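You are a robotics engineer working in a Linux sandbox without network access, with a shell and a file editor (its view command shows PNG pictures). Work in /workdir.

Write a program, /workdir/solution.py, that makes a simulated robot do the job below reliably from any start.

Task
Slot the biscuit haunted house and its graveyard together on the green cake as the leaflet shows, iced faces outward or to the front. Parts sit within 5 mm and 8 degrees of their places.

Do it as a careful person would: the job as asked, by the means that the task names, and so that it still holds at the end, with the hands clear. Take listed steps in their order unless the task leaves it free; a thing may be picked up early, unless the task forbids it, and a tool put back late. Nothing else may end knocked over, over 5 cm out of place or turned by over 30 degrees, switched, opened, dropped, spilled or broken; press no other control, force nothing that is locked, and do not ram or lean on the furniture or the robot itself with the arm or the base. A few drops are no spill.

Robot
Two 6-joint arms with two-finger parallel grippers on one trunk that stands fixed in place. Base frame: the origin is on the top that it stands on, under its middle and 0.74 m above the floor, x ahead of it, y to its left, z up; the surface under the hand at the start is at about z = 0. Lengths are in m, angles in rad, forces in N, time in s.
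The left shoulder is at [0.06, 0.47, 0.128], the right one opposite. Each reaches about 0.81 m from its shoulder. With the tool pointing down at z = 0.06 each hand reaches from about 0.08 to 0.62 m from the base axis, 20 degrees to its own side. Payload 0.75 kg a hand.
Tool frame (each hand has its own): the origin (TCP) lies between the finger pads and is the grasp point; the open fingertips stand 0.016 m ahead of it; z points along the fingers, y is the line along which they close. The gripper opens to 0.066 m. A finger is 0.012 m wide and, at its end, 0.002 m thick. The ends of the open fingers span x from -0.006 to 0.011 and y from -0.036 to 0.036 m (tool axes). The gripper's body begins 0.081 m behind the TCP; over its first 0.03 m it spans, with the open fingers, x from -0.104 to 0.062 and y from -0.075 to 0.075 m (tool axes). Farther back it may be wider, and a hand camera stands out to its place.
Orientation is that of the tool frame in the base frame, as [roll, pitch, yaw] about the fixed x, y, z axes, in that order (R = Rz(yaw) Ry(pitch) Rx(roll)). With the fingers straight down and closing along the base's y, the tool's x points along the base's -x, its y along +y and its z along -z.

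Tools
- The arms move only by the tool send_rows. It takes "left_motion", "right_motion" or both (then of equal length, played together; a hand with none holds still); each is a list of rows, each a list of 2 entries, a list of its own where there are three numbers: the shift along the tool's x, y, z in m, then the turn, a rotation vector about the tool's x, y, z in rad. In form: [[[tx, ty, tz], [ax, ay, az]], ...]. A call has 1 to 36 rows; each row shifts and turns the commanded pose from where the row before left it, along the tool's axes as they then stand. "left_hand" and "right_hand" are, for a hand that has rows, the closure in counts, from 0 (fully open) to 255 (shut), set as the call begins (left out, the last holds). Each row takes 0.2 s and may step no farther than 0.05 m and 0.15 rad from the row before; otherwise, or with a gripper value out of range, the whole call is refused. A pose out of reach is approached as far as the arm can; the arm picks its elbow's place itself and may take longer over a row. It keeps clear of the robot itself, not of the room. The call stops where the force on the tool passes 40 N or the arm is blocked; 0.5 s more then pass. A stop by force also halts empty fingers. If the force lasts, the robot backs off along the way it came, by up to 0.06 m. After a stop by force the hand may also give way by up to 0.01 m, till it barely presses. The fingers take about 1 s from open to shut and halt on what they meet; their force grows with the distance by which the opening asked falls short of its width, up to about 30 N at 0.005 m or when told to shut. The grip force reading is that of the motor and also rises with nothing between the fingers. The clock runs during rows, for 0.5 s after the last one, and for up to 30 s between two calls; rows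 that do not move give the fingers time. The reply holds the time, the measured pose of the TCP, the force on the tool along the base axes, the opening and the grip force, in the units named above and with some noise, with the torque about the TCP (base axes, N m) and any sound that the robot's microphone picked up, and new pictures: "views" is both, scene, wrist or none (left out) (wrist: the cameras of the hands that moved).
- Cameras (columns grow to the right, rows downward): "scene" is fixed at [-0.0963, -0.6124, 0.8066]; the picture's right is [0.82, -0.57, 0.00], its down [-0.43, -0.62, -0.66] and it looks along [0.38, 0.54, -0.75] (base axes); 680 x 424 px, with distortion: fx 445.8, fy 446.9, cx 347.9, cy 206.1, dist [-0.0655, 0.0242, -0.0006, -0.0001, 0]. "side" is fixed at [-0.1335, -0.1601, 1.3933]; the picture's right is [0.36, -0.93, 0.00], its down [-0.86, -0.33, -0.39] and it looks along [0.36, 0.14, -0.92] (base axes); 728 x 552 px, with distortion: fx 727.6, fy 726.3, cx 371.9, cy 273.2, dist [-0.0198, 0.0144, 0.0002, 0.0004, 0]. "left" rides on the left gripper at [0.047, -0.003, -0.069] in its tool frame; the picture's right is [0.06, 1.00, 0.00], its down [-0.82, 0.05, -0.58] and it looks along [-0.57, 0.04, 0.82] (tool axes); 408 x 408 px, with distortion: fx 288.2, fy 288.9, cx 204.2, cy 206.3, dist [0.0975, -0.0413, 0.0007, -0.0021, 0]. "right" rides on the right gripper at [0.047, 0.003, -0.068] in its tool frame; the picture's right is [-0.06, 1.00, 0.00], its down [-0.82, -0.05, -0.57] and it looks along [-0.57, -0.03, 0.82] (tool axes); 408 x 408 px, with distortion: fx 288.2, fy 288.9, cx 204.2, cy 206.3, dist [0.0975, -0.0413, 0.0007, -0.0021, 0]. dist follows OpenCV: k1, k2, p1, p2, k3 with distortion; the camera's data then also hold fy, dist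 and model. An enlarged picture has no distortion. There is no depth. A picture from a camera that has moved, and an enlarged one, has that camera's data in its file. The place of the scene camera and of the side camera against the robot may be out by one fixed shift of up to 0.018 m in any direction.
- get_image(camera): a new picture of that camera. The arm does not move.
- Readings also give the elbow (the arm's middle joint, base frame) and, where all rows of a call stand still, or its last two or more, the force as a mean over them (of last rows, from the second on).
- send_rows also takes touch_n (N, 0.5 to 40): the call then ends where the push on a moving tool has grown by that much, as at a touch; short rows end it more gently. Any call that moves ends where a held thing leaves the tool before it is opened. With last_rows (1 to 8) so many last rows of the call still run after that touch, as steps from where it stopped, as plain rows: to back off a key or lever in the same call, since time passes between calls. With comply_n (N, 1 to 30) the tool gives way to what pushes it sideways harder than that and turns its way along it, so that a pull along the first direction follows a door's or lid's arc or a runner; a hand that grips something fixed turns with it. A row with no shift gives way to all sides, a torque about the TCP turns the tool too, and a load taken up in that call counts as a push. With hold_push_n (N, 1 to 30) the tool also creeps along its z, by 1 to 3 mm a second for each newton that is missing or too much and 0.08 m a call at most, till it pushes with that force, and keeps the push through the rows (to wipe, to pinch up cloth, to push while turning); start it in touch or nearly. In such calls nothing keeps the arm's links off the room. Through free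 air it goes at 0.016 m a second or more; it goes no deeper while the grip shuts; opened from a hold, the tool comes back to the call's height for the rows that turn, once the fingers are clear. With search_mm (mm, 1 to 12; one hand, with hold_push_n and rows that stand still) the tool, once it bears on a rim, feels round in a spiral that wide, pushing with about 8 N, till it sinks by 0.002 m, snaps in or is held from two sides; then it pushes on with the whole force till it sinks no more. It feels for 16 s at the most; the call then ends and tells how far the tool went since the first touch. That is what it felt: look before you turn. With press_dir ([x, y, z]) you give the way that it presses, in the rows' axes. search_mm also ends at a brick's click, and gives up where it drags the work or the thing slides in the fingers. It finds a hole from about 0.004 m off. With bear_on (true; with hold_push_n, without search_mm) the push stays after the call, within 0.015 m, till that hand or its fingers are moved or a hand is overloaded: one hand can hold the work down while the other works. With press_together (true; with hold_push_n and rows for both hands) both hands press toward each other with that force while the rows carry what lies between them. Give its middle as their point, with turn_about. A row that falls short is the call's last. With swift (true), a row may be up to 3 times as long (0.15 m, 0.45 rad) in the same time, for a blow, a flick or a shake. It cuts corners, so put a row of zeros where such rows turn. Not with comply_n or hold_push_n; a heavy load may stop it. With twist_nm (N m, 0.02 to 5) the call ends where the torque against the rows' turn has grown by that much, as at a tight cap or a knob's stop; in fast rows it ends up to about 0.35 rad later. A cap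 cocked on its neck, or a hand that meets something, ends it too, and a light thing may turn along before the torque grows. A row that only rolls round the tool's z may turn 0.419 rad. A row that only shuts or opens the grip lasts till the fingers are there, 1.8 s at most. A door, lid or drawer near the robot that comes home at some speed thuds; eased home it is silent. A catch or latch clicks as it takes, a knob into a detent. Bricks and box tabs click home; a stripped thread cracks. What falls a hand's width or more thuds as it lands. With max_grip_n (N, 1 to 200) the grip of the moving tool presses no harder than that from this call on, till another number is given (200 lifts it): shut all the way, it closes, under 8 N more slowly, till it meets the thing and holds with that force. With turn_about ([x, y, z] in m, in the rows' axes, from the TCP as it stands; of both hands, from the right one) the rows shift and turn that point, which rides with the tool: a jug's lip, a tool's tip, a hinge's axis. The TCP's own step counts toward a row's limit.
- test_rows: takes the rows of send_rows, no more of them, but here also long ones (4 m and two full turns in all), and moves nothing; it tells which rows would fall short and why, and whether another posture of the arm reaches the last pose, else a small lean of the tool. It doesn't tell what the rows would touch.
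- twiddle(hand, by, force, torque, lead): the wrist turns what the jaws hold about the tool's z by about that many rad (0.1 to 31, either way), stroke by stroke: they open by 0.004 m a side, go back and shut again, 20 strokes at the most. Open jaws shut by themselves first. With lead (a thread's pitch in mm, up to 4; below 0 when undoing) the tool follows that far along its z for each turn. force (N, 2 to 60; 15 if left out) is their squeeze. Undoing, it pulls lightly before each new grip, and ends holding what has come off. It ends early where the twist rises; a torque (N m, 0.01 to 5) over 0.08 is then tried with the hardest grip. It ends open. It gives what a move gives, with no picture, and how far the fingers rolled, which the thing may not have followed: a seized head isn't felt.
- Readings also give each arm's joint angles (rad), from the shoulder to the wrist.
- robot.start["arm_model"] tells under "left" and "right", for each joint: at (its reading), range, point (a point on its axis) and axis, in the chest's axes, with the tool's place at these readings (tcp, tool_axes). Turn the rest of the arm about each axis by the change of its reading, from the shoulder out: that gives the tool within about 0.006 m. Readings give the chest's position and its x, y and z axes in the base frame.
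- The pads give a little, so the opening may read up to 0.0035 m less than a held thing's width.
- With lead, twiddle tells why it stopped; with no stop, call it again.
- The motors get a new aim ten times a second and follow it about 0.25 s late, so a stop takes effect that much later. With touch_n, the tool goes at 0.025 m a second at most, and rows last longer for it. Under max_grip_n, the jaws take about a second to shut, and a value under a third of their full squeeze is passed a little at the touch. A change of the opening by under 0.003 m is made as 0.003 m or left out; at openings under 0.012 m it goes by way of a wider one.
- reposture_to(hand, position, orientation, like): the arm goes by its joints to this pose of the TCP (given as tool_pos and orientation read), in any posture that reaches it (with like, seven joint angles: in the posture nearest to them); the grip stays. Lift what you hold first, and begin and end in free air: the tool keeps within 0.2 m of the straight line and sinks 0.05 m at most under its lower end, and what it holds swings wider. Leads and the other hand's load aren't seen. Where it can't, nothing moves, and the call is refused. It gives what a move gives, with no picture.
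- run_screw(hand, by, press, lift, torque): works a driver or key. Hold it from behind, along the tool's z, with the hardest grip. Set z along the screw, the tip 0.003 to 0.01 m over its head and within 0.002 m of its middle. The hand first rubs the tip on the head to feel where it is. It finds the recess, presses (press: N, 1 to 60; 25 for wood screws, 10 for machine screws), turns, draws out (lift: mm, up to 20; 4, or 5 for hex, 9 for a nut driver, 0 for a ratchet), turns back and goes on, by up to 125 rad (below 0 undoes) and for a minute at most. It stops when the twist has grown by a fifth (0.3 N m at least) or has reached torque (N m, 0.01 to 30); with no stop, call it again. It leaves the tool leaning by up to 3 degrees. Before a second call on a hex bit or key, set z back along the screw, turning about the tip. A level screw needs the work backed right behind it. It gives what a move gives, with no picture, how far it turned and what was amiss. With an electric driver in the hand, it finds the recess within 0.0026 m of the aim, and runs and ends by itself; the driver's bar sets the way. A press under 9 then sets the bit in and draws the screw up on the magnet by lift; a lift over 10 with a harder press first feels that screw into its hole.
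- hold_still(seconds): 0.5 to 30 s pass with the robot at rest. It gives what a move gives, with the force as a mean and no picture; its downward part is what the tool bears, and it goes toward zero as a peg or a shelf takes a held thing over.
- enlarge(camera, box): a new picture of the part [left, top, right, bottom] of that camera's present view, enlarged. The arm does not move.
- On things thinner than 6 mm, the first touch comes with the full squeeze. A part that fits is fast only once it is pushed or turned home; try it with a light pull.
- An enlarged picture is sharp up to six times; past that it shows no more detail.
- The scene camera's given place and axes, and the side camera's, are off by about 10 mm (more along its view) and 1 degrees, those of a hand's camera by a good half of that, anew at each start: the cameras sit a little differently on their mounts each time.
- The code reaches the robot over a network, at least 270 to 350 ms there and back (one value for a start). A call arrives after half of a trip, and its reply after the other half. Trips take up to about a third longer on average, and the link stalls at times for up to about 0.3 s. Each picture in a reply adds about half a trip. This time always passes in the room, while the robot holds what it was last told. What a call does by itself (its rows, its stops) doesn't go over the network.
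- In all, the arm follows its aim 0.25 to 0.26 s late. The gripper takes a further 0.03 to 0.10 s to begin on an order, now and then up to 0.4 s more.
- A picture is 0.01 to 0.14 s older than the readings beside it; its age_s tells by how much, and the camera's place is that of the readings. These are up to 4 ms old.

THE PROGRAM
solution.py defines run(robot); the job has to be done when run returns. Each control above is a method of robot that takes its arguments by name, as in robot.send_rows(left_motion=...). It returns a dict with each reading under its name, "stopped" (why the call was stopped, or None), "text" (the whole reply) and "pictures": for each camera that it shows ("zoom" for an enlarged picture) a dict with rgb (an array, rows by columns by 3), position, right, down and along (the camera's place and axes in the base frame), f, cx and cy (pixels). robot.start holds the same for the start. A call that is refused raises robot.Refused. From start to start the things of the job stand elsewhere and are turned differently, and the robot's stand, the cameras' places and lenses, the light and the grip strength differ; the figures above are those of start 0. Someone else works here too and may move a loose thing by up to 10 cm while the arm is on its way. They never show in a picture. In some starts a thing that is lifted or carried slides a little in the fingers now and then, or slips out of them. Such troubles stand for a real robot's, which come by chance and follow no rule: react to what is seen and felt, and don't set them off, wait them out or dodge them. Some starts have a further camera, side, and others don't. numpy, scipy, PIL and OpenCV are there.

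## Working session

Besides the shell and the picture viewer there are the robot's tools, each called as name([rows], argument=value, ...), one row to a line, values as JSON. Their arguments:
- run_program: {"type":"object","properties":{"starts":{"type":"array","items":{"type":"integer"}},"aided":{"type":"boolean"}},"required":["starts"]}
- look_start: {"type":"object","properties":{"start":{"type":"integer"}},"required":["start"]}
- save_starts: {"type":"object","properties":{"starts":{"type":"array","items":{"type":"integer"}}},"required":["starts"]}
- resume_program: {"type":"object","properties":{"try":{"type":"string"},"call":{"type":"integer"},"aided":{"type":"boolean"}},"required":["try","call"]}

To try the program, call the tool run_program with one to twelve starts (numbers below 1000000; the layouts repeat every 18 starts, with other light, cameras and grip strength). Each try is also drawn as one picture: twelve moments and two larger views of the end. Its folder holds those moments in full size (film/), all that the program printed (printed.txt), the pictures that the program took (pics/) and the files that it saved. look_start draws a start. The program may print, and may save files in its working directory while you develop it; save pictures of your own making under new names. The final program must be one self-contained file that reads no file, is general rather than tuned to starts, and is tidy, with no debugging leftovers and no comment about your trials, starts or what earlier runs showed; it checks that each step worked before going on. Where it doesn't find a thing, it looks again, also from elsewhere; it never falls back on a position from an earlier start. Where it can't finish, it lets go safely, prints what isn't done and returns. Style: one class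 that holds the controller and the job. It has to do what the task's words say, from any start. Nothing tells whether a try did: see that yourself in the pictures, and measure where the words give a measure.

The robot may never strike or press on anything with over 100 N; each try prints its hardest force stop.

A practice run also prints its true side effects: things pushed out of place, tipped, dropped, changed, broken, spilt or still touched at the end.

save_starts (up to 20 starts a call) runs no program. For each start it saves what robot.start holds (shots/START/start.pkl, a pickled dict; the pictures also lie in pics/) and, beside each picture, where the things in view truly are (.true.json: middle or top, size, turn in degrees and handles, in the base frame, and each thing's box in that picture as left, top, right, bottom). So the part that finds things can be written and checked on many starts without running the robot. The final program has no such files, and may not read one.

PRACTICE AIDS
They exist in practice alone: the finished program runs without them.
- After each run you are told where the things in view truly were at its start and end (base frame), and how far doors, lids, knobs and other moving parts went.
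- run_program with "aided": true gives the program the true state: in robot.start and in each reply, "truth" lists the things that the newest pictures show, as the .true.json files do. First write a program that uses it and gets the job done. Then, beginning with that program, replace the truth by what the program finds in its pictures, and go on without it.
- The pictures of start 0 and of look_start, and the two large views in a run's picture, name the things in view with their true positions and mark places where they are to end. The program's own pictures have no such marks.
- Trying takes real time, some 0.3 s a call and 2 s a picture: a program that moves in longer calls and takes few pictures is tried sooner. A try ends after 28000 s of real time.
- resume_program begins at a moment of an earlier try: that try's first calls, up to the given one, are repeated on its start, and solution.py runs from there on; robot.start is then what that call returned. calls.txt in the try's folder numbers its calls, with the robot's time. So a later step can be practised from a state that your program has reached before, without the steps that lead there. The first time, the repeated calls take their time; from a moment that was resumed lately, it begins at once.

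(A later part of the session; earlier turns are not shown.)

```bash
cd /workdir/dev/src; cat d_kit* e_hand* m_motion*
```

```text
# ---------------------------------------------------------------- the kit (mm)
# The cake's frame lies on its top, in the middle of the house: x to the back, y to the left.
# A rack's lies on the table, under its gable. A part's lies at its foot: y up, z out of the icing.

CAKE_TOP = 21.5 * MM
CAKE_MIDDLE = np.array([-40, -45, 0]) * MM
SLOTS = [(50, 0, 8, 60.7), (-50, 0, 8, 60.7), (0, 48, 50.7, 8), (0, -48, 50.7, 8),
         (12, -145, 8, 36.5), (-70, -107, 8, 24.5), (-70, -167, 8, 24.5), (-122, -140, 8, 24.5),
         (-92, 55, 8, 24.5), (-134, 63, 8, 44.6), (-134, -63, 8, 44.6)]
PEG_HOLE = (-94, -50)
UPRIGHT = pose(R=np.array([-Y, Z, -X]).T)


def cake_shape():
    outline = rectangle(-150.5, 70.5, -199.5, 109.7, 12)
    edges = [rim(outline, 0, (0, 90), 12, crease=0.3)]
    for x, y, deep, wide in SLOTS:
        for z, wider, slopes, crease in ((-1.5, 0, (45, 90), 1.0), (0, 1.5, (0, 45), 0.0)):
            a, b = deep / 2 + wider, wide / 2 + wider
            edges.append(rim(rectangle(x - a, x + a, y - b, y + b)[::-1], z, slopes, crease=crease))
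    edges.append(rim(circle(*PEG_HOLE, 4.3, 10)[::-1], -1.5, (45, 90)))
    for k in range(4):
        edges.append(rim(circle(-68 - 22 * k, 3 if k % 2 else -3, 7.6, 12), 0.5, (0, 90)))
    return prism(outline, -CAKE_TOP / MM, 0, np.vstack(edges))


def rack_shape():
    outline = rectangle(-242, 22, -120, 120, 9)
    return prism(outline, 0, 22, rim(outline, 22, (0, 90), 12, crease=0.2, contour=0.6))


def biscuit(half):
    """A biscuit's shape, with its balls, its area and its centre of mass."""
    outline = mirrored(half)
    shape = prism(outline, -3.5, 3.5, np.vstack([rim(outline, 3.2, (0, 90), 2.5, crease=0.2),
                                                 rim(outline, -3.2, (180, 90), 2.5, crease=0.2)]))
    points = np.vstack([outline, along(outline, 14)[0]]) * MM
    shape.balls = np.c_[points, np.zeros(len(points)), np.full(len(points), 3.5 * MM)]
    moments = cv2.moments(outline.astype(np.float32))
    shape.area, shape.centre = moments["m00"] * MM ** 2, moments["m01"] / moments["m00"] * MM * Y
    return shape


def pumpkin():
    """A body on a peg. Its edges are points of its skin with their normals; those that a camera
    sees at a grazing angle make its contour."""
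    body = [(16 * math.cos(a), 28 + 12 * math.sin(a)) for a in np.arange(-75, 76, 7.5) * DEG]
    half = np.array([(3, 0), (4, 1), *body, (2, 40), (2, 45)])
    shape = biscuit(half)
    shape.box[:, 2], shape.round, shape.centre = (-12 * MM, 12 * MM), True, 28 * MM * Y
    side = rim(np.vstack([(0, 0), half, (0, 45)]), 0, (90, 90), 2.0)
    side = side[side[:, 0] > 1.5 * MM]
    turns = about(Y, np.arange(0, 360, 5) * DEG)
    shape.edges = np.concatenate([side[:, k:k + 3] @ turns for k in (0, 6)], -1).reshape(-1, 6)
    shape.balls = np.array([(0, 4, 0, 5), (0, 12, 0, 5), (0, 28, 0, 16)]) * MM
    return shape


CAKE, RACK = cake_shape(), rack_shape()
GABLE = biscuit([(30, 0), (30, 16), (55, 16), (55, 64), (59.5, 66.2), (76.5, 80.3), (73, 84.3), (68.6, 83.4),
                 (61.8, 77.3), (5.4, 144.5), (4, 142.5), (4, 129.5)])
BRANCHES = np.array([(25, 0), (14, 30), (27, 42), (42, 44), (40, 53), (26, 54), (32, 74), (23, 76), (14, 57), (12, 86)])
SHAPES = {
    "plain gable": GABLE,
    "house front": GABLE,
    "side wall": biscuit([(25, 0), (25, 16), (45.5, 16), (45.5, 82)]),
    "bat": biscuit([(44, 0), (45.8, 2), (45.8, 10), (54.3, 10), (54.3, 2), (56, 0), (64, 0), (64, 34), (52, 40),
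                    (66, 56), (36.5, 68), (22.5, 54), (10.5, 52), (9, 70), (4, 62)]),
    "roof": biscuit([(43, 0), (45.3, 3), (45.3, 8), (54.7, 8), (54.7, 3), (57.2, 0), (68, 0), (68, 93)]),
    "split tree": biscuit([(18, 0), (18, 16), *(BRANCHES + (0, 16)), (6.2, 102), (4.2, 98.5), (4.1, 51.8)]),
    "pointed tree": biscuit([(4.1, 36), (4.2, 2.8), (6.1, 0), *BRANCHES, (0, 98)]),
    "gravestone": biscuit([(12, 0), (12, 16), (16, 16), (16, 42), (14, 50), (8, 56), (0, 58)]),
    "ghost": biscuit([(12, 0), (12, 16), (18, 16), (14, 36), (22, 46), (13, 50), (12, 62), (6, 68), (0, 70)]),
    "fence": biscuit([(22, 0), (22, 16), (31, 16), (31, 42), (24.8, 51), (18.5, 42), (18.5, 33), (6.2, 33),
                      (6.2, 42), (0, 51)]),
    "pumpkin": pumpkin(),
}
SEATS = {
    "left": [("house front", 0, 0), ("split tree", -75, 60), ("pointed tree", -75, -60),
             ("side wall", -150, 62), ("side wall", -150, -62), ("gravestone", -220, 96.4),
             ("gravestone", -220, 34.4), ("gravestone", -220, -27.6), ("ghost", -220, -91.6)],
    "right": [("plain gable", 0, 0), ("roof", -55, 0), ("roof", -110, 0), ("bat", -165, 0),
              ("fence", -220, 85), ("fence", -220, -8)],
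}


def standing(x, y, z=-16, yaw=0, lean=0):
    """The pose of a part with its foot here; at no yaw its icing faces the front."""
    return flat_pose(x * MM, y * MM, z * MM, yaw * DEG) @ UPRIGHT @ spin(X, -lean * DEG)


def place(kind, poses, clear=55, mouth=16, skew=0, on=()):
    """Where a part goes: equally good poses, the lifts (mm) at which it is clear of all and at
    which it begins to engage, the yaw with which it comes down, and the kinds that carry it."""
    return Record(kind=kind, poses=poses, clear=clear * MM, mouth=mouth * MM, skew=skew * DEG, on=on)


GABLES = ("plain gable", "house front")
LEAFLET = [
    place("plain gable", [standing(50, 0)], clear=45),
    place("house front", [standing(-50, 0)], clear=45),
    place("side wall", [standing(0, 48, yaw=-90)], clear=115, skew=22),
    place("side wall", [standing(0, -48, yaw=90)], clear=115, skew=22),
    place("bat", [standing(0, 0, 103.5, yaw) for yaw in (90, -90)], mouth=25, on=GABLES),
    place("roof", [standing(0, 69.6, 57.4, -90, 40)], clear=45, mouth=14, on=GABLES),
    place("roof", [standing(0, -69.6, 57.4, 90, 40)], clear=45, mouth=14, on=GABLES),
    place("split tree", [standing(12, -145)]),
    place("pointed tree", [standing(12, -145, 0, yaw) for yaw in (90, -90)], 110, 86, on=("split tree",)),
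    place("gravestone", [standing(-70, -107)]),
    place("gravestone", [standing(-70, -167)]),
    place("gravestone", [standing(-122, -140)]),
    place("pumpkin", [standing(*PEG_HOLE, yaw=yaw) for yaw in range(0, 360, 20)]),
    place("ghost", [standing(-92, 55)]),
    place("fence", [standing(-134, 63)]),
    place("fence", [standing(-134, -63)]),
]

# What the arms keep away from, in the cake's frame: the table, the walls of its corner, the
# leaning leaflet and the other things on the right.
ROOM = [(block(-600, 400, -1200, 600, -150, -21.5), HERE), (block(-800, 400, 530, 700, -50, 900), HERE),
        (block(320, 500, -1200, 600, -50, 900), HERE),
        (prism(np.array([(98, -22), (320, -22), (320, 255), (262, 255)]), -215, 310), spin(X, 90 * DEG)),
        (block(30, 110, -660, -570, -22, 165), HERE), (block(-170, 400, -1200, -600, -22, 110), HERE)]
RACK_ZONES = {"left": block(-250, 180, 150, 460, -22, 135), "right": block(-270, 200, -560, -220, -22, 135)}


# ---------------------------------------------------------------- the robot's own shape (mm)

PINCH = np.array([4.5, 0, 14]) * MM
WIDE_OPEN, GRIP_LIMIT, FIRM_GRIP = 66 * MM, 4, 1.8
HANDOVER_COST = 5
HAND_BLOCKS = [block(-22, 23, -76, 76, -101, -70), block(22, 65, -12, 12, -93, -70),
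               block(-112, -39, -28, 28, -140, -92), block(-39, 33, -32, 32, -230, -84)]
FINGER_BLOCKS = [block(-2, 11, 0, 4, 12, 17.5), block(-4, 13, 0, 8, 3, 12), block(-9, 15, 1, 13, -8, 3),
                 block(-15, 19, 2, 20, -26, -8), block(-26, 28, 2, 26, -72, -26)]
UPPER_BLOCKS = [block(-22, 22, -25, 25, 0, 315), block(-10, 90, -35, 35, 270, 330)]
FOREARM_BLOCKS = [block(-22, 22, -25, 25, 0, 150), block(-32, 32, -36, 36, 150, 310)]
PEDESTAL = [prism(circle(0, 0, 112, 8), -128, -95), prism(circle(0, 0, 72, 8), -95, 35),
            block(-205, 0, -45, 45, -128, -80)]
POLE = [(prism(circle(5, 0, 55), 0, 75), HERE), (block(-25, 25, -25, 25, 0, 700), pose(0.02 * X) @ spin(Y, -0.32)),
        (block(-190, -50, -70, 70, 590, 740), HERE)]
MIRROR = np.diag([1.0, -1.0, 1.0, 1.0])

HAND_BALLS = np.vstack([balls_of(b, size, 5) for b, size in zip(HAND_BLOCKS, (27, 23, 26, 36))])
JUTTING_BALLS = np.vstack([balls_of(b, 27) for b in HAND_BLOCKS[:3]])
FINGER_BALLS = np.vstack([balls_of(b, size) for b, size in zip(FINGER_BLOCKS, (4.5, 8, 12, 17, 23))])
UPPER_BALLS = np.vstack([balls_of(b, size, 2) for b, size in zip(UPPER_BLOCKS, (45, 33))])
FOREARM_BALLS = np.vstack([balls_of(b, size, 3) for b, size in zip(FOREARM_BLOCKS, (45, 55))])


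def finger_poses(gap):
    return [side @ pose(gap / 2 * Y) for side in (HERE, MIRROR)]


def finger_solids(T, gap):
    return [(b, T @ F) for b in FINGER_BLOCKS for F in finger_poses(gap)]


def hand_solids(T, gap):
    return [(b, T) for b in HAND_BLOCKS] + finger_solids(T, gap)


def hand_balls(gap):
    return np.vstack([HAND_BALLS] + [moved_balls(F, FINGER_BALLS) for F in finger_poses(gap)])


def random_grips(shape, random):
    """Tool poses, in a part's frame, that pinch its faces from all sides, and the cost of each."""
    count = 500 if shape.round else 24000
    points = random.uniform(*shape.box, (count, 3)) * (1, 1, 0)
    base = spin(X, 90 * DEG) @ spin(Z, math.pi * random.integers(0, 2, count)) @ pose(-PINCH)
    grips = spin(Z, random.uniform(-math.pi, math.pi, count)) @ base
    if shape.round:
        return pose(shape.centre) @ spin(Y, random.uniform(0, 2 * math.pi, count)) @ grips @ pose(2 * MM * Z), np.zeros(count)
    grips = pose(points) @ grips
    pad = apply(grips, PINCH + np.array([(0, 0, 0), (-4, 0, 2), (4, 0, 2)]) * MM)
    depth = -from_outline(shape, pad)
    keep = (depth[:, 0] > 3 * MM) & (depth.min(axis=1) > 0)
    grips, depth = grips[keep][:12000], depth[keep][:12000]
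    keep = room_of(moved_balls(grips, HAND_BALLS), [(shape, HERE)], 5 * MM) > 2 * MM
    cost = short_of(depth, 7 * MM, 4 * MM).mean(axis=1) + (way_out(shape, grips) / 0.08) ** 2
    return grips[keep], cost[keep]


def way_out(shape, grips):
    """How far the tool has to draw back till its fingers are clear of the part."""
    local = apply(invert(grips), shape.balls[:, :3])
    deep = np.where(abs(local[..., 0]) < 35 * MM, shape.balls[:, 3] - local[..., 2], 0)
    return deep.max(axis=-1) + 32 * MM


def drawn_back(T, distance):
    return T @ pose(-np.multiply.outer(distance, Z))


def leverage(shape, T, grips):
    """The cost of a part's weight twisting it in the fingers, while it is at this pose."""
    lever = (T[..., :3, :3] @ (shape.centre - apply(grips, PINCH))[..., None])[..., 0]
    return (length(lever[..., :2]) * (shape.area + 0.003) / 4e-4) ** 2 + short_of(-lever[..., 2], 0.01, 0.03)


class Builder:
    """Controls both arms and builds the house. A step that fails raises RuntimeError."""

    def __init__(self, robot):
        self.robot = robot
        self.random = np.random.default_rng(0)
        self.arms = self.left, self.right = [self.new_arm(name) for name in ("left", "right")]
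        self.cake, self.sightings = None, []
        self.racks = {}
        self.parts = [Record(kind=kind, shape=SHAPES[kind], rack=side, seat=standing(x, y, 6), pose=None, place=None)
                      for side, seats in SEATS.items() for kind, x, y in seats]
        self.parts.append(Record(kind="pumpkin", shape=SHAPES["pumpkin"], rack=None, pose=None, place=None))

    # ------------------------------------------------------------ arms: state

    def new_arm(self, name):
        """An arm's state. Its errors are the joints' offsets, the camera's and the shoulder's;
        its grip is the tool's pose in the frame of the part that it holds, its load."""
        start = self.robot.start
        shoulder = np.add(start["chest position"], start["arm_model"][name]["point"][1])
        side = np.sign(shoulder[1])
        arm = Record(name=name, side=side, shoulder=shoulder, errors=np.zeros(15), load=None, grip=None,
                     way_back=None,
                     signs=np.array([-side, 1, 1, -side, 1, -side]), lens=make_view(start["pictures"][name]))
        self.read(arm, start)
        arm.aim = arm.joints + give(arm.joints)[0]
        arm.mount = invert(shifted(chain(arm.joints)[0], shoulder)) @ arm.lens.pose
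        return arm

    def read(self, arm, reply):
        """Takes the joint angles from a reply, sharpened by the finer reading of the tool."""
        q = np.delete(reply[arm.name + "_joint angles"], 2) * arm.signs
        T = shifted(chain(q)[0], arm.shoulder)
        R = Rotation.from_euler("xyz", reply[arm.name + "_orientation"]).as_matrix()
        miss = np.r_[reply[arm.name + "_tool_pos"] - T[:3, 3], turn_vector(R @ T[:3, :3].T)]
        J, weight = jacobian(q), np.repeat([50.0, 0.4], 3)
        arm.joints = q + np.linalg.solve(J.T @ (weight[:, None] * J) + np.eye(6), J.T @ (weight * miss))
        arm.gap, arm.squeeze = reply[arm.name + "_finger_gap"], reply[arm.name + "_grasp_force"]

    def other(self, arm):
        return self.right if arm is self.left else self.left

    def frames(self, arm, q):
        """Where the upper arm, the forearm and the tool truly are at these joint readings."""
        return [shifted(F, arm.shoulder + arm.errors[12:]) for F in frames(q + arm.errors[:6])]

    def tool(self, arm, q=None):
        return self.frames(arm, arm.joints if q is None else q)[2]

    def mount(self, arm):
        return arm.mount @ twist(arm.errors[6:12])

    def joints(self, arm, T):
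        """The joint readings at which the tool is truly at this pose."""
        return joints_for(shifted(T, -arm.shoulder - arm.errors[12:])) - arm.errors[:6]

    def holder(self, part):
        return next((arm for arm in self.arms if arm.load is part), None)

    def where(self, part):
        arm = self.holder(part)
        return self.tool(arm) @ invert(arm.grip) if arm else part.pose

    # ------------------------------------------------------------ arms: moving

    def send(self, arm, aims, **options):
        """Sends rows that lead the arm's aim through these joint angles."""
        rows, reached, before = [], [], arm.aim
        for aim in aims:
            far, turned = apart(frames(before)[2], frames(aim)[2])
            steps = np.linspace(before, aim, 2 + int(max(far / 0.046, turned / 0.138)))
            poses = frames(steps)[2]
            rows += [untwist(step).round(7).reshape(2, 3).tolist() for step in invert(poses[:-1]) @ poses[1:]]
            reached += list(steps[1:])
            before = aim
        for first in range(0, len(rows), 36):
            reply = self.robot.send_rows(**{arm.name + "_motion": rows[first:first + 36]}, **options)
            for each in self.arms:
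                self.read(each, reply)
            arm.aim = reached[min(first + 36, len(rows)) - 1]
            if reply["stopped"] or "out of reach" in reply["text"]:
                self.note("stop", arm.name, reply["stopped"], reply["text"][-400:], arm.joints, arm.aim)
                arm.aim = arm.joints + give(arm.joints)[0]
                raise RuntimeError(f"the {arm.name} arm stopped: {reply['stopped'] or 'out of reach'}")

    def follow(self, arm, path, **options):
        """Moves through joint angles, leading each joint by its sag and friction, then lets the
        aim rest where the joints hold still. What is missed corrects the reckoned aim."""
        aims, way, before = [], np.zeros(6), arm.joints
        for q in path:
            sag, friction = give(q)
            way = np.where(abs(q - before) > 1e-5, np.sign(q - before), way)
            aims.append(q + sag + way * friction)
            before = q
        self.send(arm, aims + [aims[-1]] * 2 + [path[-1] + sag], **options)
        arm.aim = arm.aim - 0.6 * (path[-1] - arm.joints)

    def slide(self, arm, *goals, step=0.015):
        """Moves the tool in straight lines through some poses."""
        path, start = [], self.tool(arm)
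        for goal in goals:
            far, turned = apart(start, goal)
            count = 1 + int(1.8 * max(far / step, turned / (6 * step)))
            path += [self.joints(arm, blend(start, goal, t)) for t in eased(count)]
            start = goal
        if abs(np.diff([arm.joints] + path, axis=0)).max() > 0.5:
            raise RuntimeError(f"the {arm.name} arm cannot go straight there")
        self.follow(arm, path)

    def settle(self, arm, goal, frame, within, tries=8):
        """Nudges the fewest joints, again and again, till a frame that rides with the tool is at
        its goal within so many mm along, and mrad about, its axes."""
        scale = np.array(within) * MM
        for attempt in range(tries + 1):
            F = self.tool(arm) @ frame
            miss = untwist(invert(F) @ goal @ frame) / scale
            if abs(miss).max() < 1 + 0.1 * attempt or attempt == tries:
                self.note("settled", arm.name, attempt, miss * within)
                return
            J = np.kron(np.eye(2), F[:3, :3].T) @ jacobian(arm.joints + arm.errors[:6], frame[:3, 3]) / scale[:, None]
            A = J * JOINT_SETS[:, None]
            nudges = np.linalg.solve(A.swapaxes(1, 2) @ A + 400 * np.eye(6), (miss @ A)[..., None])[..., 0]
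            risk = JOINT_SETS @ (((J * NUDGE_NOISE) ** 2).sum(axis=0) + 1e-3)
            self.follow(arm, [arm.joints + nudges[np.argmin(length(miss - nudges @ J.T) ** 2 + risk)]])

    def set_fingers(self, arm, gap, force=200):
        if abs(gap - arm.gap) > 3 * MM:
            counts = int(round(255 * (1 - gap / WIDE_OPEN)))
            self.send(arm, [arm.aim], max_grip_n=force, **{arm.name + "_hand": counts})

    # ------------------------------------------------------------ arms: keeping clear

    def things(self, *without):
        """The solids of the job that no hand holds."""
        solids = [(CAKE, self.cake)] + [(RACK, T) for T in self.racks.values()]
        return solids + [(part.shape, part.pose) for part in self.parts if part.pose is not None
                         and not self.holder(part) and not any(part is other for other in without)]

    def surroundings(self, *without):
        """All that stands still. Till a rack is found, its whole side is kept clear of."""
        solids = self.things(*without) + [(shape, self.cake @ T) for shape, T in ROOM] + POLE
        return solids + [(RACK_ZONES[side], self.cake) for side in SEATS if side not in self.racks]

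    def body(self, arm, q=None, gap=None):
        """The solids of an arm, now or at these joint readings."""
        upper, fore, tool = self.frames(arm, arm.joints if q is None else q)
        return ([(b, upper) for b in UPPER_BLOCKS] + [(b, fore) for b in FOREARM_BLOCKS]
                + hand_solids(tool, arm.gap if gap is None else gap))

    def loaded_body(self, arm):
        return self.body(arm) + ([(arm.load.shape, self.where(arm.load))] if arm.load else [])

    def room(self, arm, q, solids, gap=None):
        """For a stack of joint readings, how far the arm is from the solids and from itself.
        Without a gap, the hand is as it is now, with its load."""
        upper, fore, tool = self.frames(arm, q)
        balls = hand_balls(arm.gap if gap is None else gap)
        if gap is None and arm.load:
            balls = np.vstack([balls, moved_balls(invert(arm.grip), arm.load.shape.balls)])
        hand = moved_balls(tool, balls)
        links = np.hstack([moved_balls(upper, UPPER_BALLS), moved_balls(fore, FOREARM_BALLS)])
        pedestals = [(b, pose(each.shoulder)) for b in PEDESTAL for each in self.arms]
        itself = np.minimum(
            room_of(moved_balls(invert(upper) @ tool, balls), [(b, HERE) for b in UPPER_BLOCKS], 0.02),
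            room_of(moved_balls(invert(fore) @ tool, JUTTING_BALLS), [(FOREARM_BLOCKS[1], HERE)], 0.02) + 5 * MM)
        return np.min([room_of(hand, solids + pedestals, 0.02), room_of(links, solids, 0.02), itself], axis=0)

    def strain(self, arm, stages, cost, gap, solids, least=2 * MM):
        """Adds to the costs of some choices what the postures and the tight spots of their tool
        poses cost, stage by stage; infinite where one is out of reach or too near something."""
        cost, q = np.array(cost, float), np.zeros((len(stages), len(cost), 6))
        spare, room = np.full((2, len(cost)), 1.0)
        left = np.flatnonzero(np.isfinite(cost))
        for k, poses in enumerate(stages):
            q[k, left] = self.joints(arm, poses[left])
            spare[left] = np.minimum(spare[left], spare_travel(q[k, left]))
            left = left[(spare[left] > 0.03) & (abs(q[k, left] - q[0, left]).max(axis=1) < 1.2)]
        for k in range(len(stages)):
            room[left] = np.minimum(room[left], self.room(arm, q[k, left], solids, gap))
            left = left[room[left] > least]
        total = np.full(len(cost), np.inf)
        total[left] = (cost + short_of(spare, 0.4, 0.25) + short_of(room, least + 7 * MM, 4 * MM))[left]
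        return total

    def route(self, arm, goal, margin):
        """Corners of a free way to some joint angles, or None. Next to its ends the way may be
        as tight as they are."""
        solids = self.surroundings() + self.loaded_body(self.other(arm))
        nodes = np.array([arm.joints, goal])
        tight = self.room(arm, nodes, solids) - 1.5 * MM

        def free(q):
            away = length((q[:, None] - nodes[:2]) * JOINT_TRAVEL)
            return self.room(arm, q, solids) > np.minimum((tight + 0.12 * away).min(axis=1), margin)

        known = {}
        for spread in (0, 0.03, 0.06, 0.1, 0.15, 0.2):
            if spread:
                share = np.clip(self.random.uniform(-0.3, 1.3, (250, 1)), 0, 1)
                q = arm.joints + share * (goal - arm.joints) + self.random.normal(0, 2 * spread, (250, 6)) * (0, 0, 0, 1, 1, 1)
                q = self.joints(arm, shifted(self.tool(arm, q), self.random.normal(spread * Z, 0.7 * spread, (250, 3))))
                q = q[spare_travel(q) > 0.05]
                nodes = np.vstack([nodes, q[free(q)][:16]])
            ways = length((nodes[:, None] - nodes) * JOINT_TRAVEL)
            while True:
                costs = ways + 0.03
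                for pair, is_free in known.items():
                    costs[pair] *= is_free
                totals, before = dijkstra(costs, indices=0, return_predecessors=True)
                if not np.isfinite(totals[1]):
                    break
                corners = [1]
                while corners[0]:
                    corners.insert(0, before[corners[0]])
                for a, b in zip(corners, corners[1:]):
                    if (a, b) not in known:
                        known[a, b] = free(np.linspace(nodes[a], nodes[b], 3 + int(ways[a, b] / 0.008))).all()
                    if not known[a, b]:
                        break
                else:
                    return nodes[corners]
        return None

    def travel(self, arm, goal, make_room=True):
        """Moves to joint angles by a free way; the other arm makes room if it has to."""
        other = self.other(arm)
        crowded = make_room and self.room(arm, goal[None], self.loaded_body(other))[0] < 12 * MM
        corners = None if crowded else self.route(arm, goal, 14 * MM)
        if corners is None and make_room:
            self.park(other)
            corners = self.route(arm, goal, 14 * MM)
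        if corners is None:
            corners = self.route(arm, goal, 6 * MM)
        if corners is None:
            raise RuntimeError(f"the {arm.name} arm has no free way")
        self.note("travel", arm.name, len(corners), goal, self.tool(arm, goal)[:3, 3] * 1e3)
        path = []
        for start, end in zip(corners, corners[1:]):
            count = 2 + int(1.8 * max(length((end - start) * JOINT_TRAVEL) / 0.04, abs(end - start).max() / 0.14))
            path += [start + (end - start) * t for t in eased(count)]
        self.follow(arm, path)

    def park(self, arm):
        """Takes the arm to its own side, clear of the work."""
        height = 0.33 if arm.load else 0.26
        T = pose((0.3, arm.side * 0.36, height), about(Y, 165 * DEG))
        if apart(T, self.tool(arm))[0] > 0.02:
            self.travel(arm, self.joints(arm, T), make_room=False)
```

```bash
cd /workdir/dev/src; cat n_look* p_job*
```

```text
    # ------------------------------------------------------------ looking

    def look(self, arm, around=None):
        """A picture from the hand's camera, enlarged round some points if they are given, with
        the camera's true pose."""
        box = None
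        if around is not None:
            arm.lens.pose = self.tool(arm) @ self.mount(arm)
            pixels, width = project(arm.lens, around), arm.lens.rgb.shape[1]
            finest = width * arm.lens.focal[0] / (2500 * length(around.mean(axis=0) - arm.lens.pose[:3, 3]))
            half = max(np.ptp(pixels, axis=0).max() + 40, finest) / 2
            if half < 0.42 * width:
                middle = np.clip((pixels.min(axis=0) + pixels.max(axis=0)) / 2, half, width - half)
                box = [int(v) for v in (*(middle - half), *(middle + half))]
        if box:
            view = make_view(self.robot.enlarge(camera=arm.name, box=box)["pictures"]["zoom"])
        else:
            view = make_view(self.robot.get_image(camera=arm.name)["pictures"][arm.name])
        arm.joints = joints_for(shifted(view.pose @ invert(arm.mount), -arm.shoulder))
        view.arm, view.joints, view.pose = arm, arm.joints, self.tool(arm) @ self.mount(arm)
        view.vague = finger_solids(self.tool(arm), arm.gap) + self.body(self.other(arm))
        return view

    def vantage(self, arm, points, solids, normal=None, near=0.15, far=0.34, steep=(12, 70), unlike=()):
        """Joint angles, best first, from which the hand's camera sees the first of some sets of
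        points, and if it can the others; it faces them along their normal."""
        count, focus = 3000, np.vstack(points).mean(axis=0)
        rise, heading = self.random.uniform(*steep, count) * DEG, self.random.uniform(-math.pi, math.pi, count)
        distance = self.random.uniform(near, far, count)
        R = about(Z, heading) @ about(Y, 90 * DEG + rise) @ about(Z, self.random.uniform(-math.pi, math.pi, count))
        sight = R[..., 2]
        cameras = pose(focus - distance[:, None] * sight, R @ about(X, -14 * DEG))
        tools = cameras @ invert(self.mount(arm))
        cost = 0.6 * (distance / 0.2) ** 2
        if normal is not None:
            cost += short_of(abs(sight @ normal), 0.75, 0.22)
        for eye in unlike:
            cost += short_of(length(cameras[:, :3, 3] - eye), 0.15, 0.06)
        q = self.joints(arm, tools)
        cost += length((q - arm.joints) * JOINT_TRAVEL)
        cost[spare_travel(q) < 0.1] = np.inf
        cost[np.argsort(cost)[500:]] = np.inf
        cost = self.strain(arm, [tools], cost, WIDE_OPEN, solids, 11 * MM)
        best = np.argsort(cost)[:min(120, np.isfinite(cost).sum())]
        for k, group in enumerate(points):
            local = apply(invert(cameras[best]), group)
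            x, y = local[..., 0] / local[..., 2], local[..., 1] / local[..., 2]
            seen = (abs(x) < 0.66) & (abs(y) < 0.66) & ((y < -0.2) | (abs(x) < 0.33))
            seen &= ~hidden(solids, np.repeat(cameras[best, :3, 3], len(group), axis=0),
                            np.tile(group, (len(best), 1)), -0.7 * MM).reshape(seen.shape)
            cost[best] += (2.5 if k else 7) * (1 - seen.mean(axis=1))
        best = best[np.argsort(cost[best])]
        self.note("vantage", arm.name, len(best), cost[best[:1]], distance[best[:1]], rise[best[:1]] / DEG, heading[best[:1]] / DEG)
        return q[best]

    def go_and_face(self, arm, points, solids=(), **options):
        """Takes the arm to where its camera sees the points."""
        solids = self.surroundings() + list(solids)
        choices = self.vantage(arm, points, solids, **options)
        if not len(choices):
            raise RuntimeError(f"the {arm.name} camera cannot get a view")
        self.set_fingers(arm, WIDE_OPEN)
        self.travel(arm, choices[0], make_room=not self.other(arm).load)

    def in_view(self):
        """All solids of the job that may hide one another."""
        return self.things() + [(arm.load.shape, self.where(arm.load)) for arm in self.arms if arm.load]

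    def true_up(self, view):
        """Corrects a picture's pose by the cake's edges in it."""
        T, solids = self.cake, self.in_view()[1:]
        edges = visible_edges(view, [(CAKE, T)], T, solids)
        fit = refine([(view, edges)], T, [1.2 * MM] * 3 + [0.003] * 3, (5, 4, 3, 2, 2))
        self.note("true up", view.arm.name, round(fit.support, 2), fit.count, untwist(invert(T) @ fit.pose) * 1e3)
        view.pose = T @ invert(fit.pose) @ view.pose
        return view

    def fit_part(self, part, views, T, spread, pivot=(0, 0, 0)):
        """Fits a part's pose to pictures. It may differ from T by about the spread: mm along and
        degrees about the part's own axes, at the pivot."""
        spread = np.array(spread) * np.repeat([MM, DEG], 3)
        others = [solid for solid in self.things(part)]
        frame = T @ pose(pivot)

        def sights(F):
            solid = (part.shape, F @ pose(-np.asarray(pivot)))
            return [(view, visible_edges(view, [solid], F, others + [solid])) for view in views]

        starts = [frame]
        if spread[:3].max() > 1.6 * MM:
            turns = np.vstack([np.zeros(3), self.random.normal(0, 1, (24, 3))]) * spread[3:]
            steps = [(frame[:3, k] * 1.3 * MM, int(2 * spread[k] / (1.3 * MM))) for k in range(3)]
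            starts.append(search(sights(frame), [frame @ pose(R=turn(v)) for v in turns], grid(*steps), 1.6))
        fits = []
        for F in starts:
            F = refine(sights(F), F, spread, (5, 4, 3), frame).pose
            fits.append(refine(sights(F), F, spread, (3, 2, 2), frame))
        fit = max(fits, key=lambda fit: fit.support)
        self.note("fit", part.kind, [round(f.support, 2) for f in fits], fit.count, untwist(invert(frame) @ fit.pose) * np.repeat([1e3, 1 / DEG], 3))
        fit.pose = fit.pose @ pose(-np.asarray(pivot))
        self.keep("fit", views, part.kind, T, fit.pose, others)
        return fit

    # ------------------------------------------------------------ calibrating

    def calibrate(self):
        """Fits both arms' errors and the cake's pose to all sightings of the cake."""
        spread = np.r_[ARM_SPREAD, ARM_SPREAD, 0.1, 0.1, 0.002, 0.3]
        for _ in range(6):
            known = np.r_[self.left.errors, self.right.errors, 0, 0, self.cake[2, 3] - CAKE_TOP, 0]
            H, g = np.diag(spread ** -2.0), known / spread ** 2
            for seen in self.sightings:
                arm = seen.arm
                camera = self.tool(arm, seen.joints) @ self.mount(arm)
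                miss = untwist(invert(self.cake @ seen.camera) @ camera)
                to_camera = np.kron(np.eye(2), camera[:3, :3].T)
                J, first = np.zeros((6, 34)), 0 if arm is self.left else 15
                J[:, first:first + 6] = to_camera @ jacobian(seen.joints + arm.errors[:6], self.mount(arm)[:3, 3])
                J[:, first + 6:first + 12] = np.eye(6)
                J[:, first + 12:first + 15] = to_camera[:, :3]
                J[:, 30:33] = -to_camera[:, :3]
                J[:, 33] = -to_camera @ np.r_[np.cross(Z, camera[:3, 3] - self.cake[:3, 3]), Z]
                seen.misfit = math.sqrt(miss @ seen.weight @ miss / 6)
                weight = seen.weight / math.hypot(1, seen.misfit / 2)
                H, g = H + J.T @ weight @ J, g + J.T @ weight @ miss
            step = -np.linalg.solve(H, g)
            self.left.errors, self.right.errors = self.left.errors + step[:15], self.right.errors + step[15:30]
            self.cake = flat_pose(*(self.cake[:3, 3] + step[30:33]), yaw_of(self.cake) + step[33])

    def add_sighting(self, view, fit):
        """Keeps where a picture puts its camera relative to the cake, and how surely."""
        camera = invert(fit.pose) @ view.pose
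        R, p = camera[:3, :3], camera[:3, 3]
        to_cake = np.block([[R, np.cross(np.eye(3), p) @ R], [np.zeros((3, 3)), R]])
        covariance = 3 * np.linalg.inv(to_cake.T @ fit.information @ to_cake) + np.diag(VIEW_SPREAD ** 2)
        if not self.sightings:
            self.cake = flat_pose(*fit.pose[:2, 3], CAKE_TOP, yaw_of(fit.pose))
        self.sightings.append(Record(arm=view.arm, joints=view.joints, camera=camera, weight=np.linalg.inv(covariance)))
        self.calibrate()

    def rough_cake(self, view):
        """Where the green patch in a picture puts the cake, or None."""
        mask, ground = from_above(view, (greenness(view.rgb) > 0.22).astype(np.float32), CAKE_TOP)
        cover, T = match_slab(mask, ground, CAKE, np.arange(-30, 31, 3) * DEG)
        return T if cover > 0.25 else None

    def find_cake(self, view, near):
        """Fits the cake to a hand's picture, though the camera's pose is only roughly known."""
        poses = [near @ turned_at(CAKE_MIDDLE, flat_pose(0, 0, z, yaw))
                 for yaw in np.arange(-15, 16, 2.5) * DEG for z in (-0.02, 0, 0.02)]
        green = Record(**vars(view))
        green.tones = np.clip(greenness(view.rgb), 0, 0.4)
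        T = search([(green, visible_edges(view, [(CAKE, near)], near))], poses,
                   grid((4 * MM * X, 15), (4 * MM * Y, 15)), 2.5)
        for reaches in ((9, 7, 5, 4, 3, 2), (3, 2, 2)):
            fit = refine([(view, visible_edges(view, [(CAKE, T)], T, self.in_view()[1:]))], T, [0.02] * 3 + [0.1] * 3, reaches)
            T = fit.pose
        self.note("cake", view.arm.name, round(fit.support, 2), fit.count, untwist(invert(near) @ fit.pose) * 1e3)
        return fit if fit.support > 0.6 and fit.count > 120 else None

    def cake_view(self, arm, tried):
        """A posture that shows the cake from well above all things, unlike those tried."""
        count, target = 4000, apply(self.cake, CAKE_MIDDLE)
        rise, heading, roll = self.random.uniform((40, -90, -180), (85, 90, 180), (count, 3)).T * DEG
        R = about(Z, heading) @ about(Y, 90 * DEG + rise) @ about(Z, roll)
        tools = pose(target - self.random.uniform(0.27, 0.34, (count, 1)) * R[..., 2], R) @ invert(self.mount(arm))
        q, hand = self.joints(arm, tools), apply(tools, hand_balls(WIDE_OPEN)[:, :3])
        low, high = hand.min(axis=1), hand.max(axis=1)
        q = q[(spare_travel(q) > 0.15) & (abs(q[:, 3]) < 1.3) & (low[:, 2] > 0.21) & (low[:, 0] > 0.1)
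              & (high[:, 0] < target[0] + 0.07) & (arm.side * tools[:, 1, 3] > -0.1)]
        q = q[self.room(arm, q, self.surroundings() + self.body(self.other(arm))) >= 0.02]
        weights = np.array([3, 2, 2, 1.5, 1.5, 0.7])
        if not tried:
            return q[np.argmin(length((q - np.median(q, axis=0)) * weights))]
        return q[np.argmax(length((q[:, None] - np.array(tried)) * weights).min(axis=1))]

    def learn_arms(self):
        """Finds the cake and looks at it from many postures, till both arms are calibrated."""
        self.cake = self.rough_cake(make_view(self.robot.start["pictures"]["scene"]))
        if self.cake is None:
            self.cake = flat_pose(0.36, 0.1, CAKE_TOP, 0)
        for arm in self.arms:
            self.park(arm)
        for arm in self.arms:
            tried, seen = [], 0
            while seen < 7:
                if len(tried) == 16:
                    raise RuntimeError("the cake is not to be seen")
                tried.append(self.cake_view(arm, tried))
                self.travel(arm, tried[-1])
                view = self.look(arm)
                near = self.cake if seen else self.rough_cake(view)
                fit = self.find_cake(view, near) if near is not None else None
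                if fit:
                    self.add_sighting(view, fit)
                    seen += 1
            self.note("errors", arm.errors * 1e3, self.cake[:3, 3] * 1e3, yaw_of(self.cake) / DEG, np.array([s.misfit for s in self.sightings]))
            self.park(arm)

    # ------------------------------------------------------------ finding things

    def rack_members(self, side, T):
        return [(RACK, T)] + [(part.shape, T @ part.seat) for part in self.parts if part.rack == side]

    def fit_rack(self, side, view, T, shift, yaw):
        """Fits a rack with its parts to a picture, within this shift and yaw of T; whether it was there."""
        def sights(T):
            members = self.rack_members(side, T)
            return [(view, visible_edges(view, members, T, members))]

        step = 4 * MM if shift > 0.02 else 1.5 * MM
        poses = [T @ turned_at(RACK.middle, spin(Z, a)) for a in np.arange(-yaw, yaw + 1e-6, step / 0.12)]
        start = T
        T = search(sights(T), poses, grid((step * X, int(shift / step)), (step * Y, int(shift / step))), 2.5)
        for reaches in ((7, 5, 4, 3), (3, 2, 2)):
            fit = refine(sights(T), T, (0.01, 0.01, 0.5 * MM, 0.001, 0.001, 0.1), reaches)
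            T = flat_pose(*fit.pose[:2, 3], 0, yaw_of(fit.pose))
        self.note("rack", side, round(fit.support, 2), fit.count, untwist(invert(start) @ T) * 1e3)
        self.keep("rack", [view], side, start, T, self.rack_members(side, T))
        if fit.support < 0.5:
            return False
        self.racks[side] = T
        for part in self.parts:
            if part.rack == side:
                part.pose = T @ part.seat
        return True

    def find_rack(self, arm):
        """Looks for the rack on an arm's side of the cake."""
        zone, eyes = RACK_ZONES[arm.name], []
        near = self.racks.get(arm.name, self.cake @ pose(zone.middle * (1, 1, 0) - RACK.middle * (1, 1, 0) - CAKE_TOP * Z))
        for _ in range(4):
            points = apply(near, RACK.middle + grid((0.06 * X, 2), (0.06 * Y, 2)) + 0.16 * Z)
            self.go_and_face(arm, [points - 0.12 * Z], near=0.3, far=0.38, steep=(50, 75), unlike=eyes)
            view = self.look(arm)
            if self.fit_rack(arm.name, view, near, 0.11, 30 * DEG):
                return
            eyes.append(view.pose[:3, 3])
        raise RuntimeError(f"the {arm.name} rack is not to be seen")

    # ------------------------------------------------------------ planning

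    def opening(self, part):
        return 50 * MM if part.shape.round else 22 * MM

    def goals(self, place):
        """The poses that a place stands for, moved along with the parts that carry it."""
        carriers = [part for part in self.parts if part.kind in place.on]
        goals = [self.cake @ T for T in place.poses]
        if not carriers:
            return goals
        seat = place.poses[0][2, 3] * Y + 0.03 * Y
        meant = np.array([apply(self.cake @ part.place.poses[0], seat) for part in carriers])
        found = np.array([apply(part.pose, seat) for part in carriers])
        yaw = 0.0
        if len(carriers) == 2:
            yaw = np.cross(unit(meant[1] - meant[0]), unit(found[1] - found[0]))[2]
        motion = pose((found - meant).mean(axis=0)) @ turned_at(meant.mean(axis=0), spin(Z, yaw))
        return [motion @ T for T in goals]

    def above(self, place, goal, lift):
        """A part's pose on its way down; it is skewed till shortly before it engages."""
        skew = place.skew * (lift > place.mouth + 6 * MM)
        return pose(goal[:3, 3] + lift * Z, about(Z, skew) @ goal[:3, :3])

    def taking_cost(self, arm, part, grips, cost):
        T, out = part.pose @ grips, way_out(part.shape, grips)
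        stages = [T, drawn_back(T, out), drawn_back(T, out / 2), shifted(T, 0.05 * Z)]
        return self.strain(arm, stages, cost + leverage(part.shape, part.pose, grips), self.opening(part),
                           self.surroundings(part))

    def putting_cost(self, arm, part, place, goal, grips, cost, least=2 * MM):
        T, out = goal @ grips, way_out(part.shape, grips)
        stages = [T, drawn_back(T, out), drawn_back(T, out / 2)]
        stages += [self.above(place, goal, lift) @ grips for lift in np.linspace(place.clear, place.mouth + 8 * MM, 3)]
        return self.strain(arm, stages, cost + leverage(part.shape, goal, grips), self.opening(part),
                           self.surroundings(part), least)

    def plan_handover(self, part, giver, first, first_cost, second, second_cost):
        """The best grips for both hands, and a pose of the part at which both can hold it."""
        taker, gap, best = self.other(giver), self.opening(part), Record(cost=np.inf)
        a, b = [self.random.permutation(np.argsort(cost)[:min(1500, np.isfinite(cost).sum())])[:250]
                for cost in (first_cost, second_cost)]
        a, b = [index.ravel() for index in np.meshgrid(a, b)]
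        cosine = (first[a, :3, 2] * second[b, :3, 2]).sum(axis=1)
        cost = first_cost[a] + second_cost[b] + short_of(cosine, -0.5, 0.5)
        order = np.argsort(np.where(cosine < 0.4, cost, np.inf))[:min(6000, (cosine < 0.4).sum())]
        a, b, cost = a[order], b[order], cost[order]
        room = room_of(moved_balls(invert(first[a]) @ second[b], hand_balls(gap)), hand_solids(HERE, gap), 0.015)
        cost = np.where(room > 4 * MM, cost + short_of(room, 12 * MM, 5 * MM), np.inf)
        solids, count = self.surroundings(part), 300
        for k in np.argsort(cost)[:min(12, np.isfinite(cost).sum())]:
            if cost[k] > best.cost:
                break
            A, B = first[a[k]], second[b[k]]
            down = unit(A[:3, 2] + B[:3, 2])
            across = unit(A[:3, 2] - B[:3, 2]) * -giver.side
            level = pose(R=np.array([np.cross(across, -down), across, -down])) @ pose(-part.shape.centre)
            yaw, roll = self.random.uniform(-1, 1, (2, count)) * [[1.2], [0.7]]
            T = pose(self.random.uniform((0.16, -0.15, 0.1), (0.38, 0.15, 0.3), (count, 3))) @ spin(Z, yaw) @ spin(X, roll) @ level
            total = cost[k] + (leverage(part.shape, T, A) + leverage(part.shape, T, B)) / 2 + 3 * T[:, 2, 3]
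            total[room_of(moved_balls(T, part.shape.balls), solids) < 0.03] = np.inf
            for arm, G in ((giver, A), (taker, B)):
                total = self.strain(arm, [T @ G, drawn_back(T @ G, way_out(part.shape, G))], total, gap, solids, 12 * MM)
            for n in np.argsort(total)[:4]:
                body = self.body(giver, self.joints(giver, T[n] @ A), gap)
                if total[n] < best.cost and self.room(taker, self.joints(taker, T[n] @ B)[None], body, gap)[0] > 4 * MM:
                    best = Record(cost=total[n], arm=giver, grip=A, meeting=T[n], second=B)
        best.cost += HANDOVER_COST
        return best

    def plan(self, part, place):
        """The cheapest way to take a part to a place: an arm and its grip, and either the goal, or
        a meeting with the other hand and that hand's grip."""
        grips, quality = random_grips(part.shape, self.random)
        holder = self.holder(part)
        if holder:
            firsts = [(holder, holder.grip[None], np.zeros(1))]
        else:
            firsts = [(arm, grips, self.taking_cost(arm, part, grips, quality)) for arm in self.arms]
        firsts = [first for first in firsts if np.isfinite(first[2]).any()]
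        best, goals = Record(cost=np.inf), self.goals(place)
        for arm, first, cost in firsts:
            for k, goal in enumerate(goals):
                total = self.putting_cost(arm, part, place, goal, first, cost, 0 if holder else 2 * MM)
                if total.min() < best.cost:
                    best = Record(cost=total.min(), arm=arm, grip=first[total.argmin()], meeting=None, goal=k)
        self.note("direct", part.kind, best.cost, [(f[0].name, np.isfinite(f[2]).sum()) for f in firsts])
        for arm, first, cost in firsts:
            if best.cost > cost.min() + HANDOVER_COST + 3:
                last = np.min([self.putting_cost(self.other(arm), part, place, goal, grips, quality) for goal in goals], axis=0)
                best = min(best, self.plan_handover(part, arm, first, cost, grips, last), key=lambda plan: plan.cost)
        if not np.isfinite(best.cost):
            raise RuntimeError("no grip takes it there")
        self.note("plan", part.kind, best.arm.name, best.cost, "handover" if best.meeting is not None else "", apply(best.grip, PINCH) * 1e3, best.grip[:3, 2])
        return best
```

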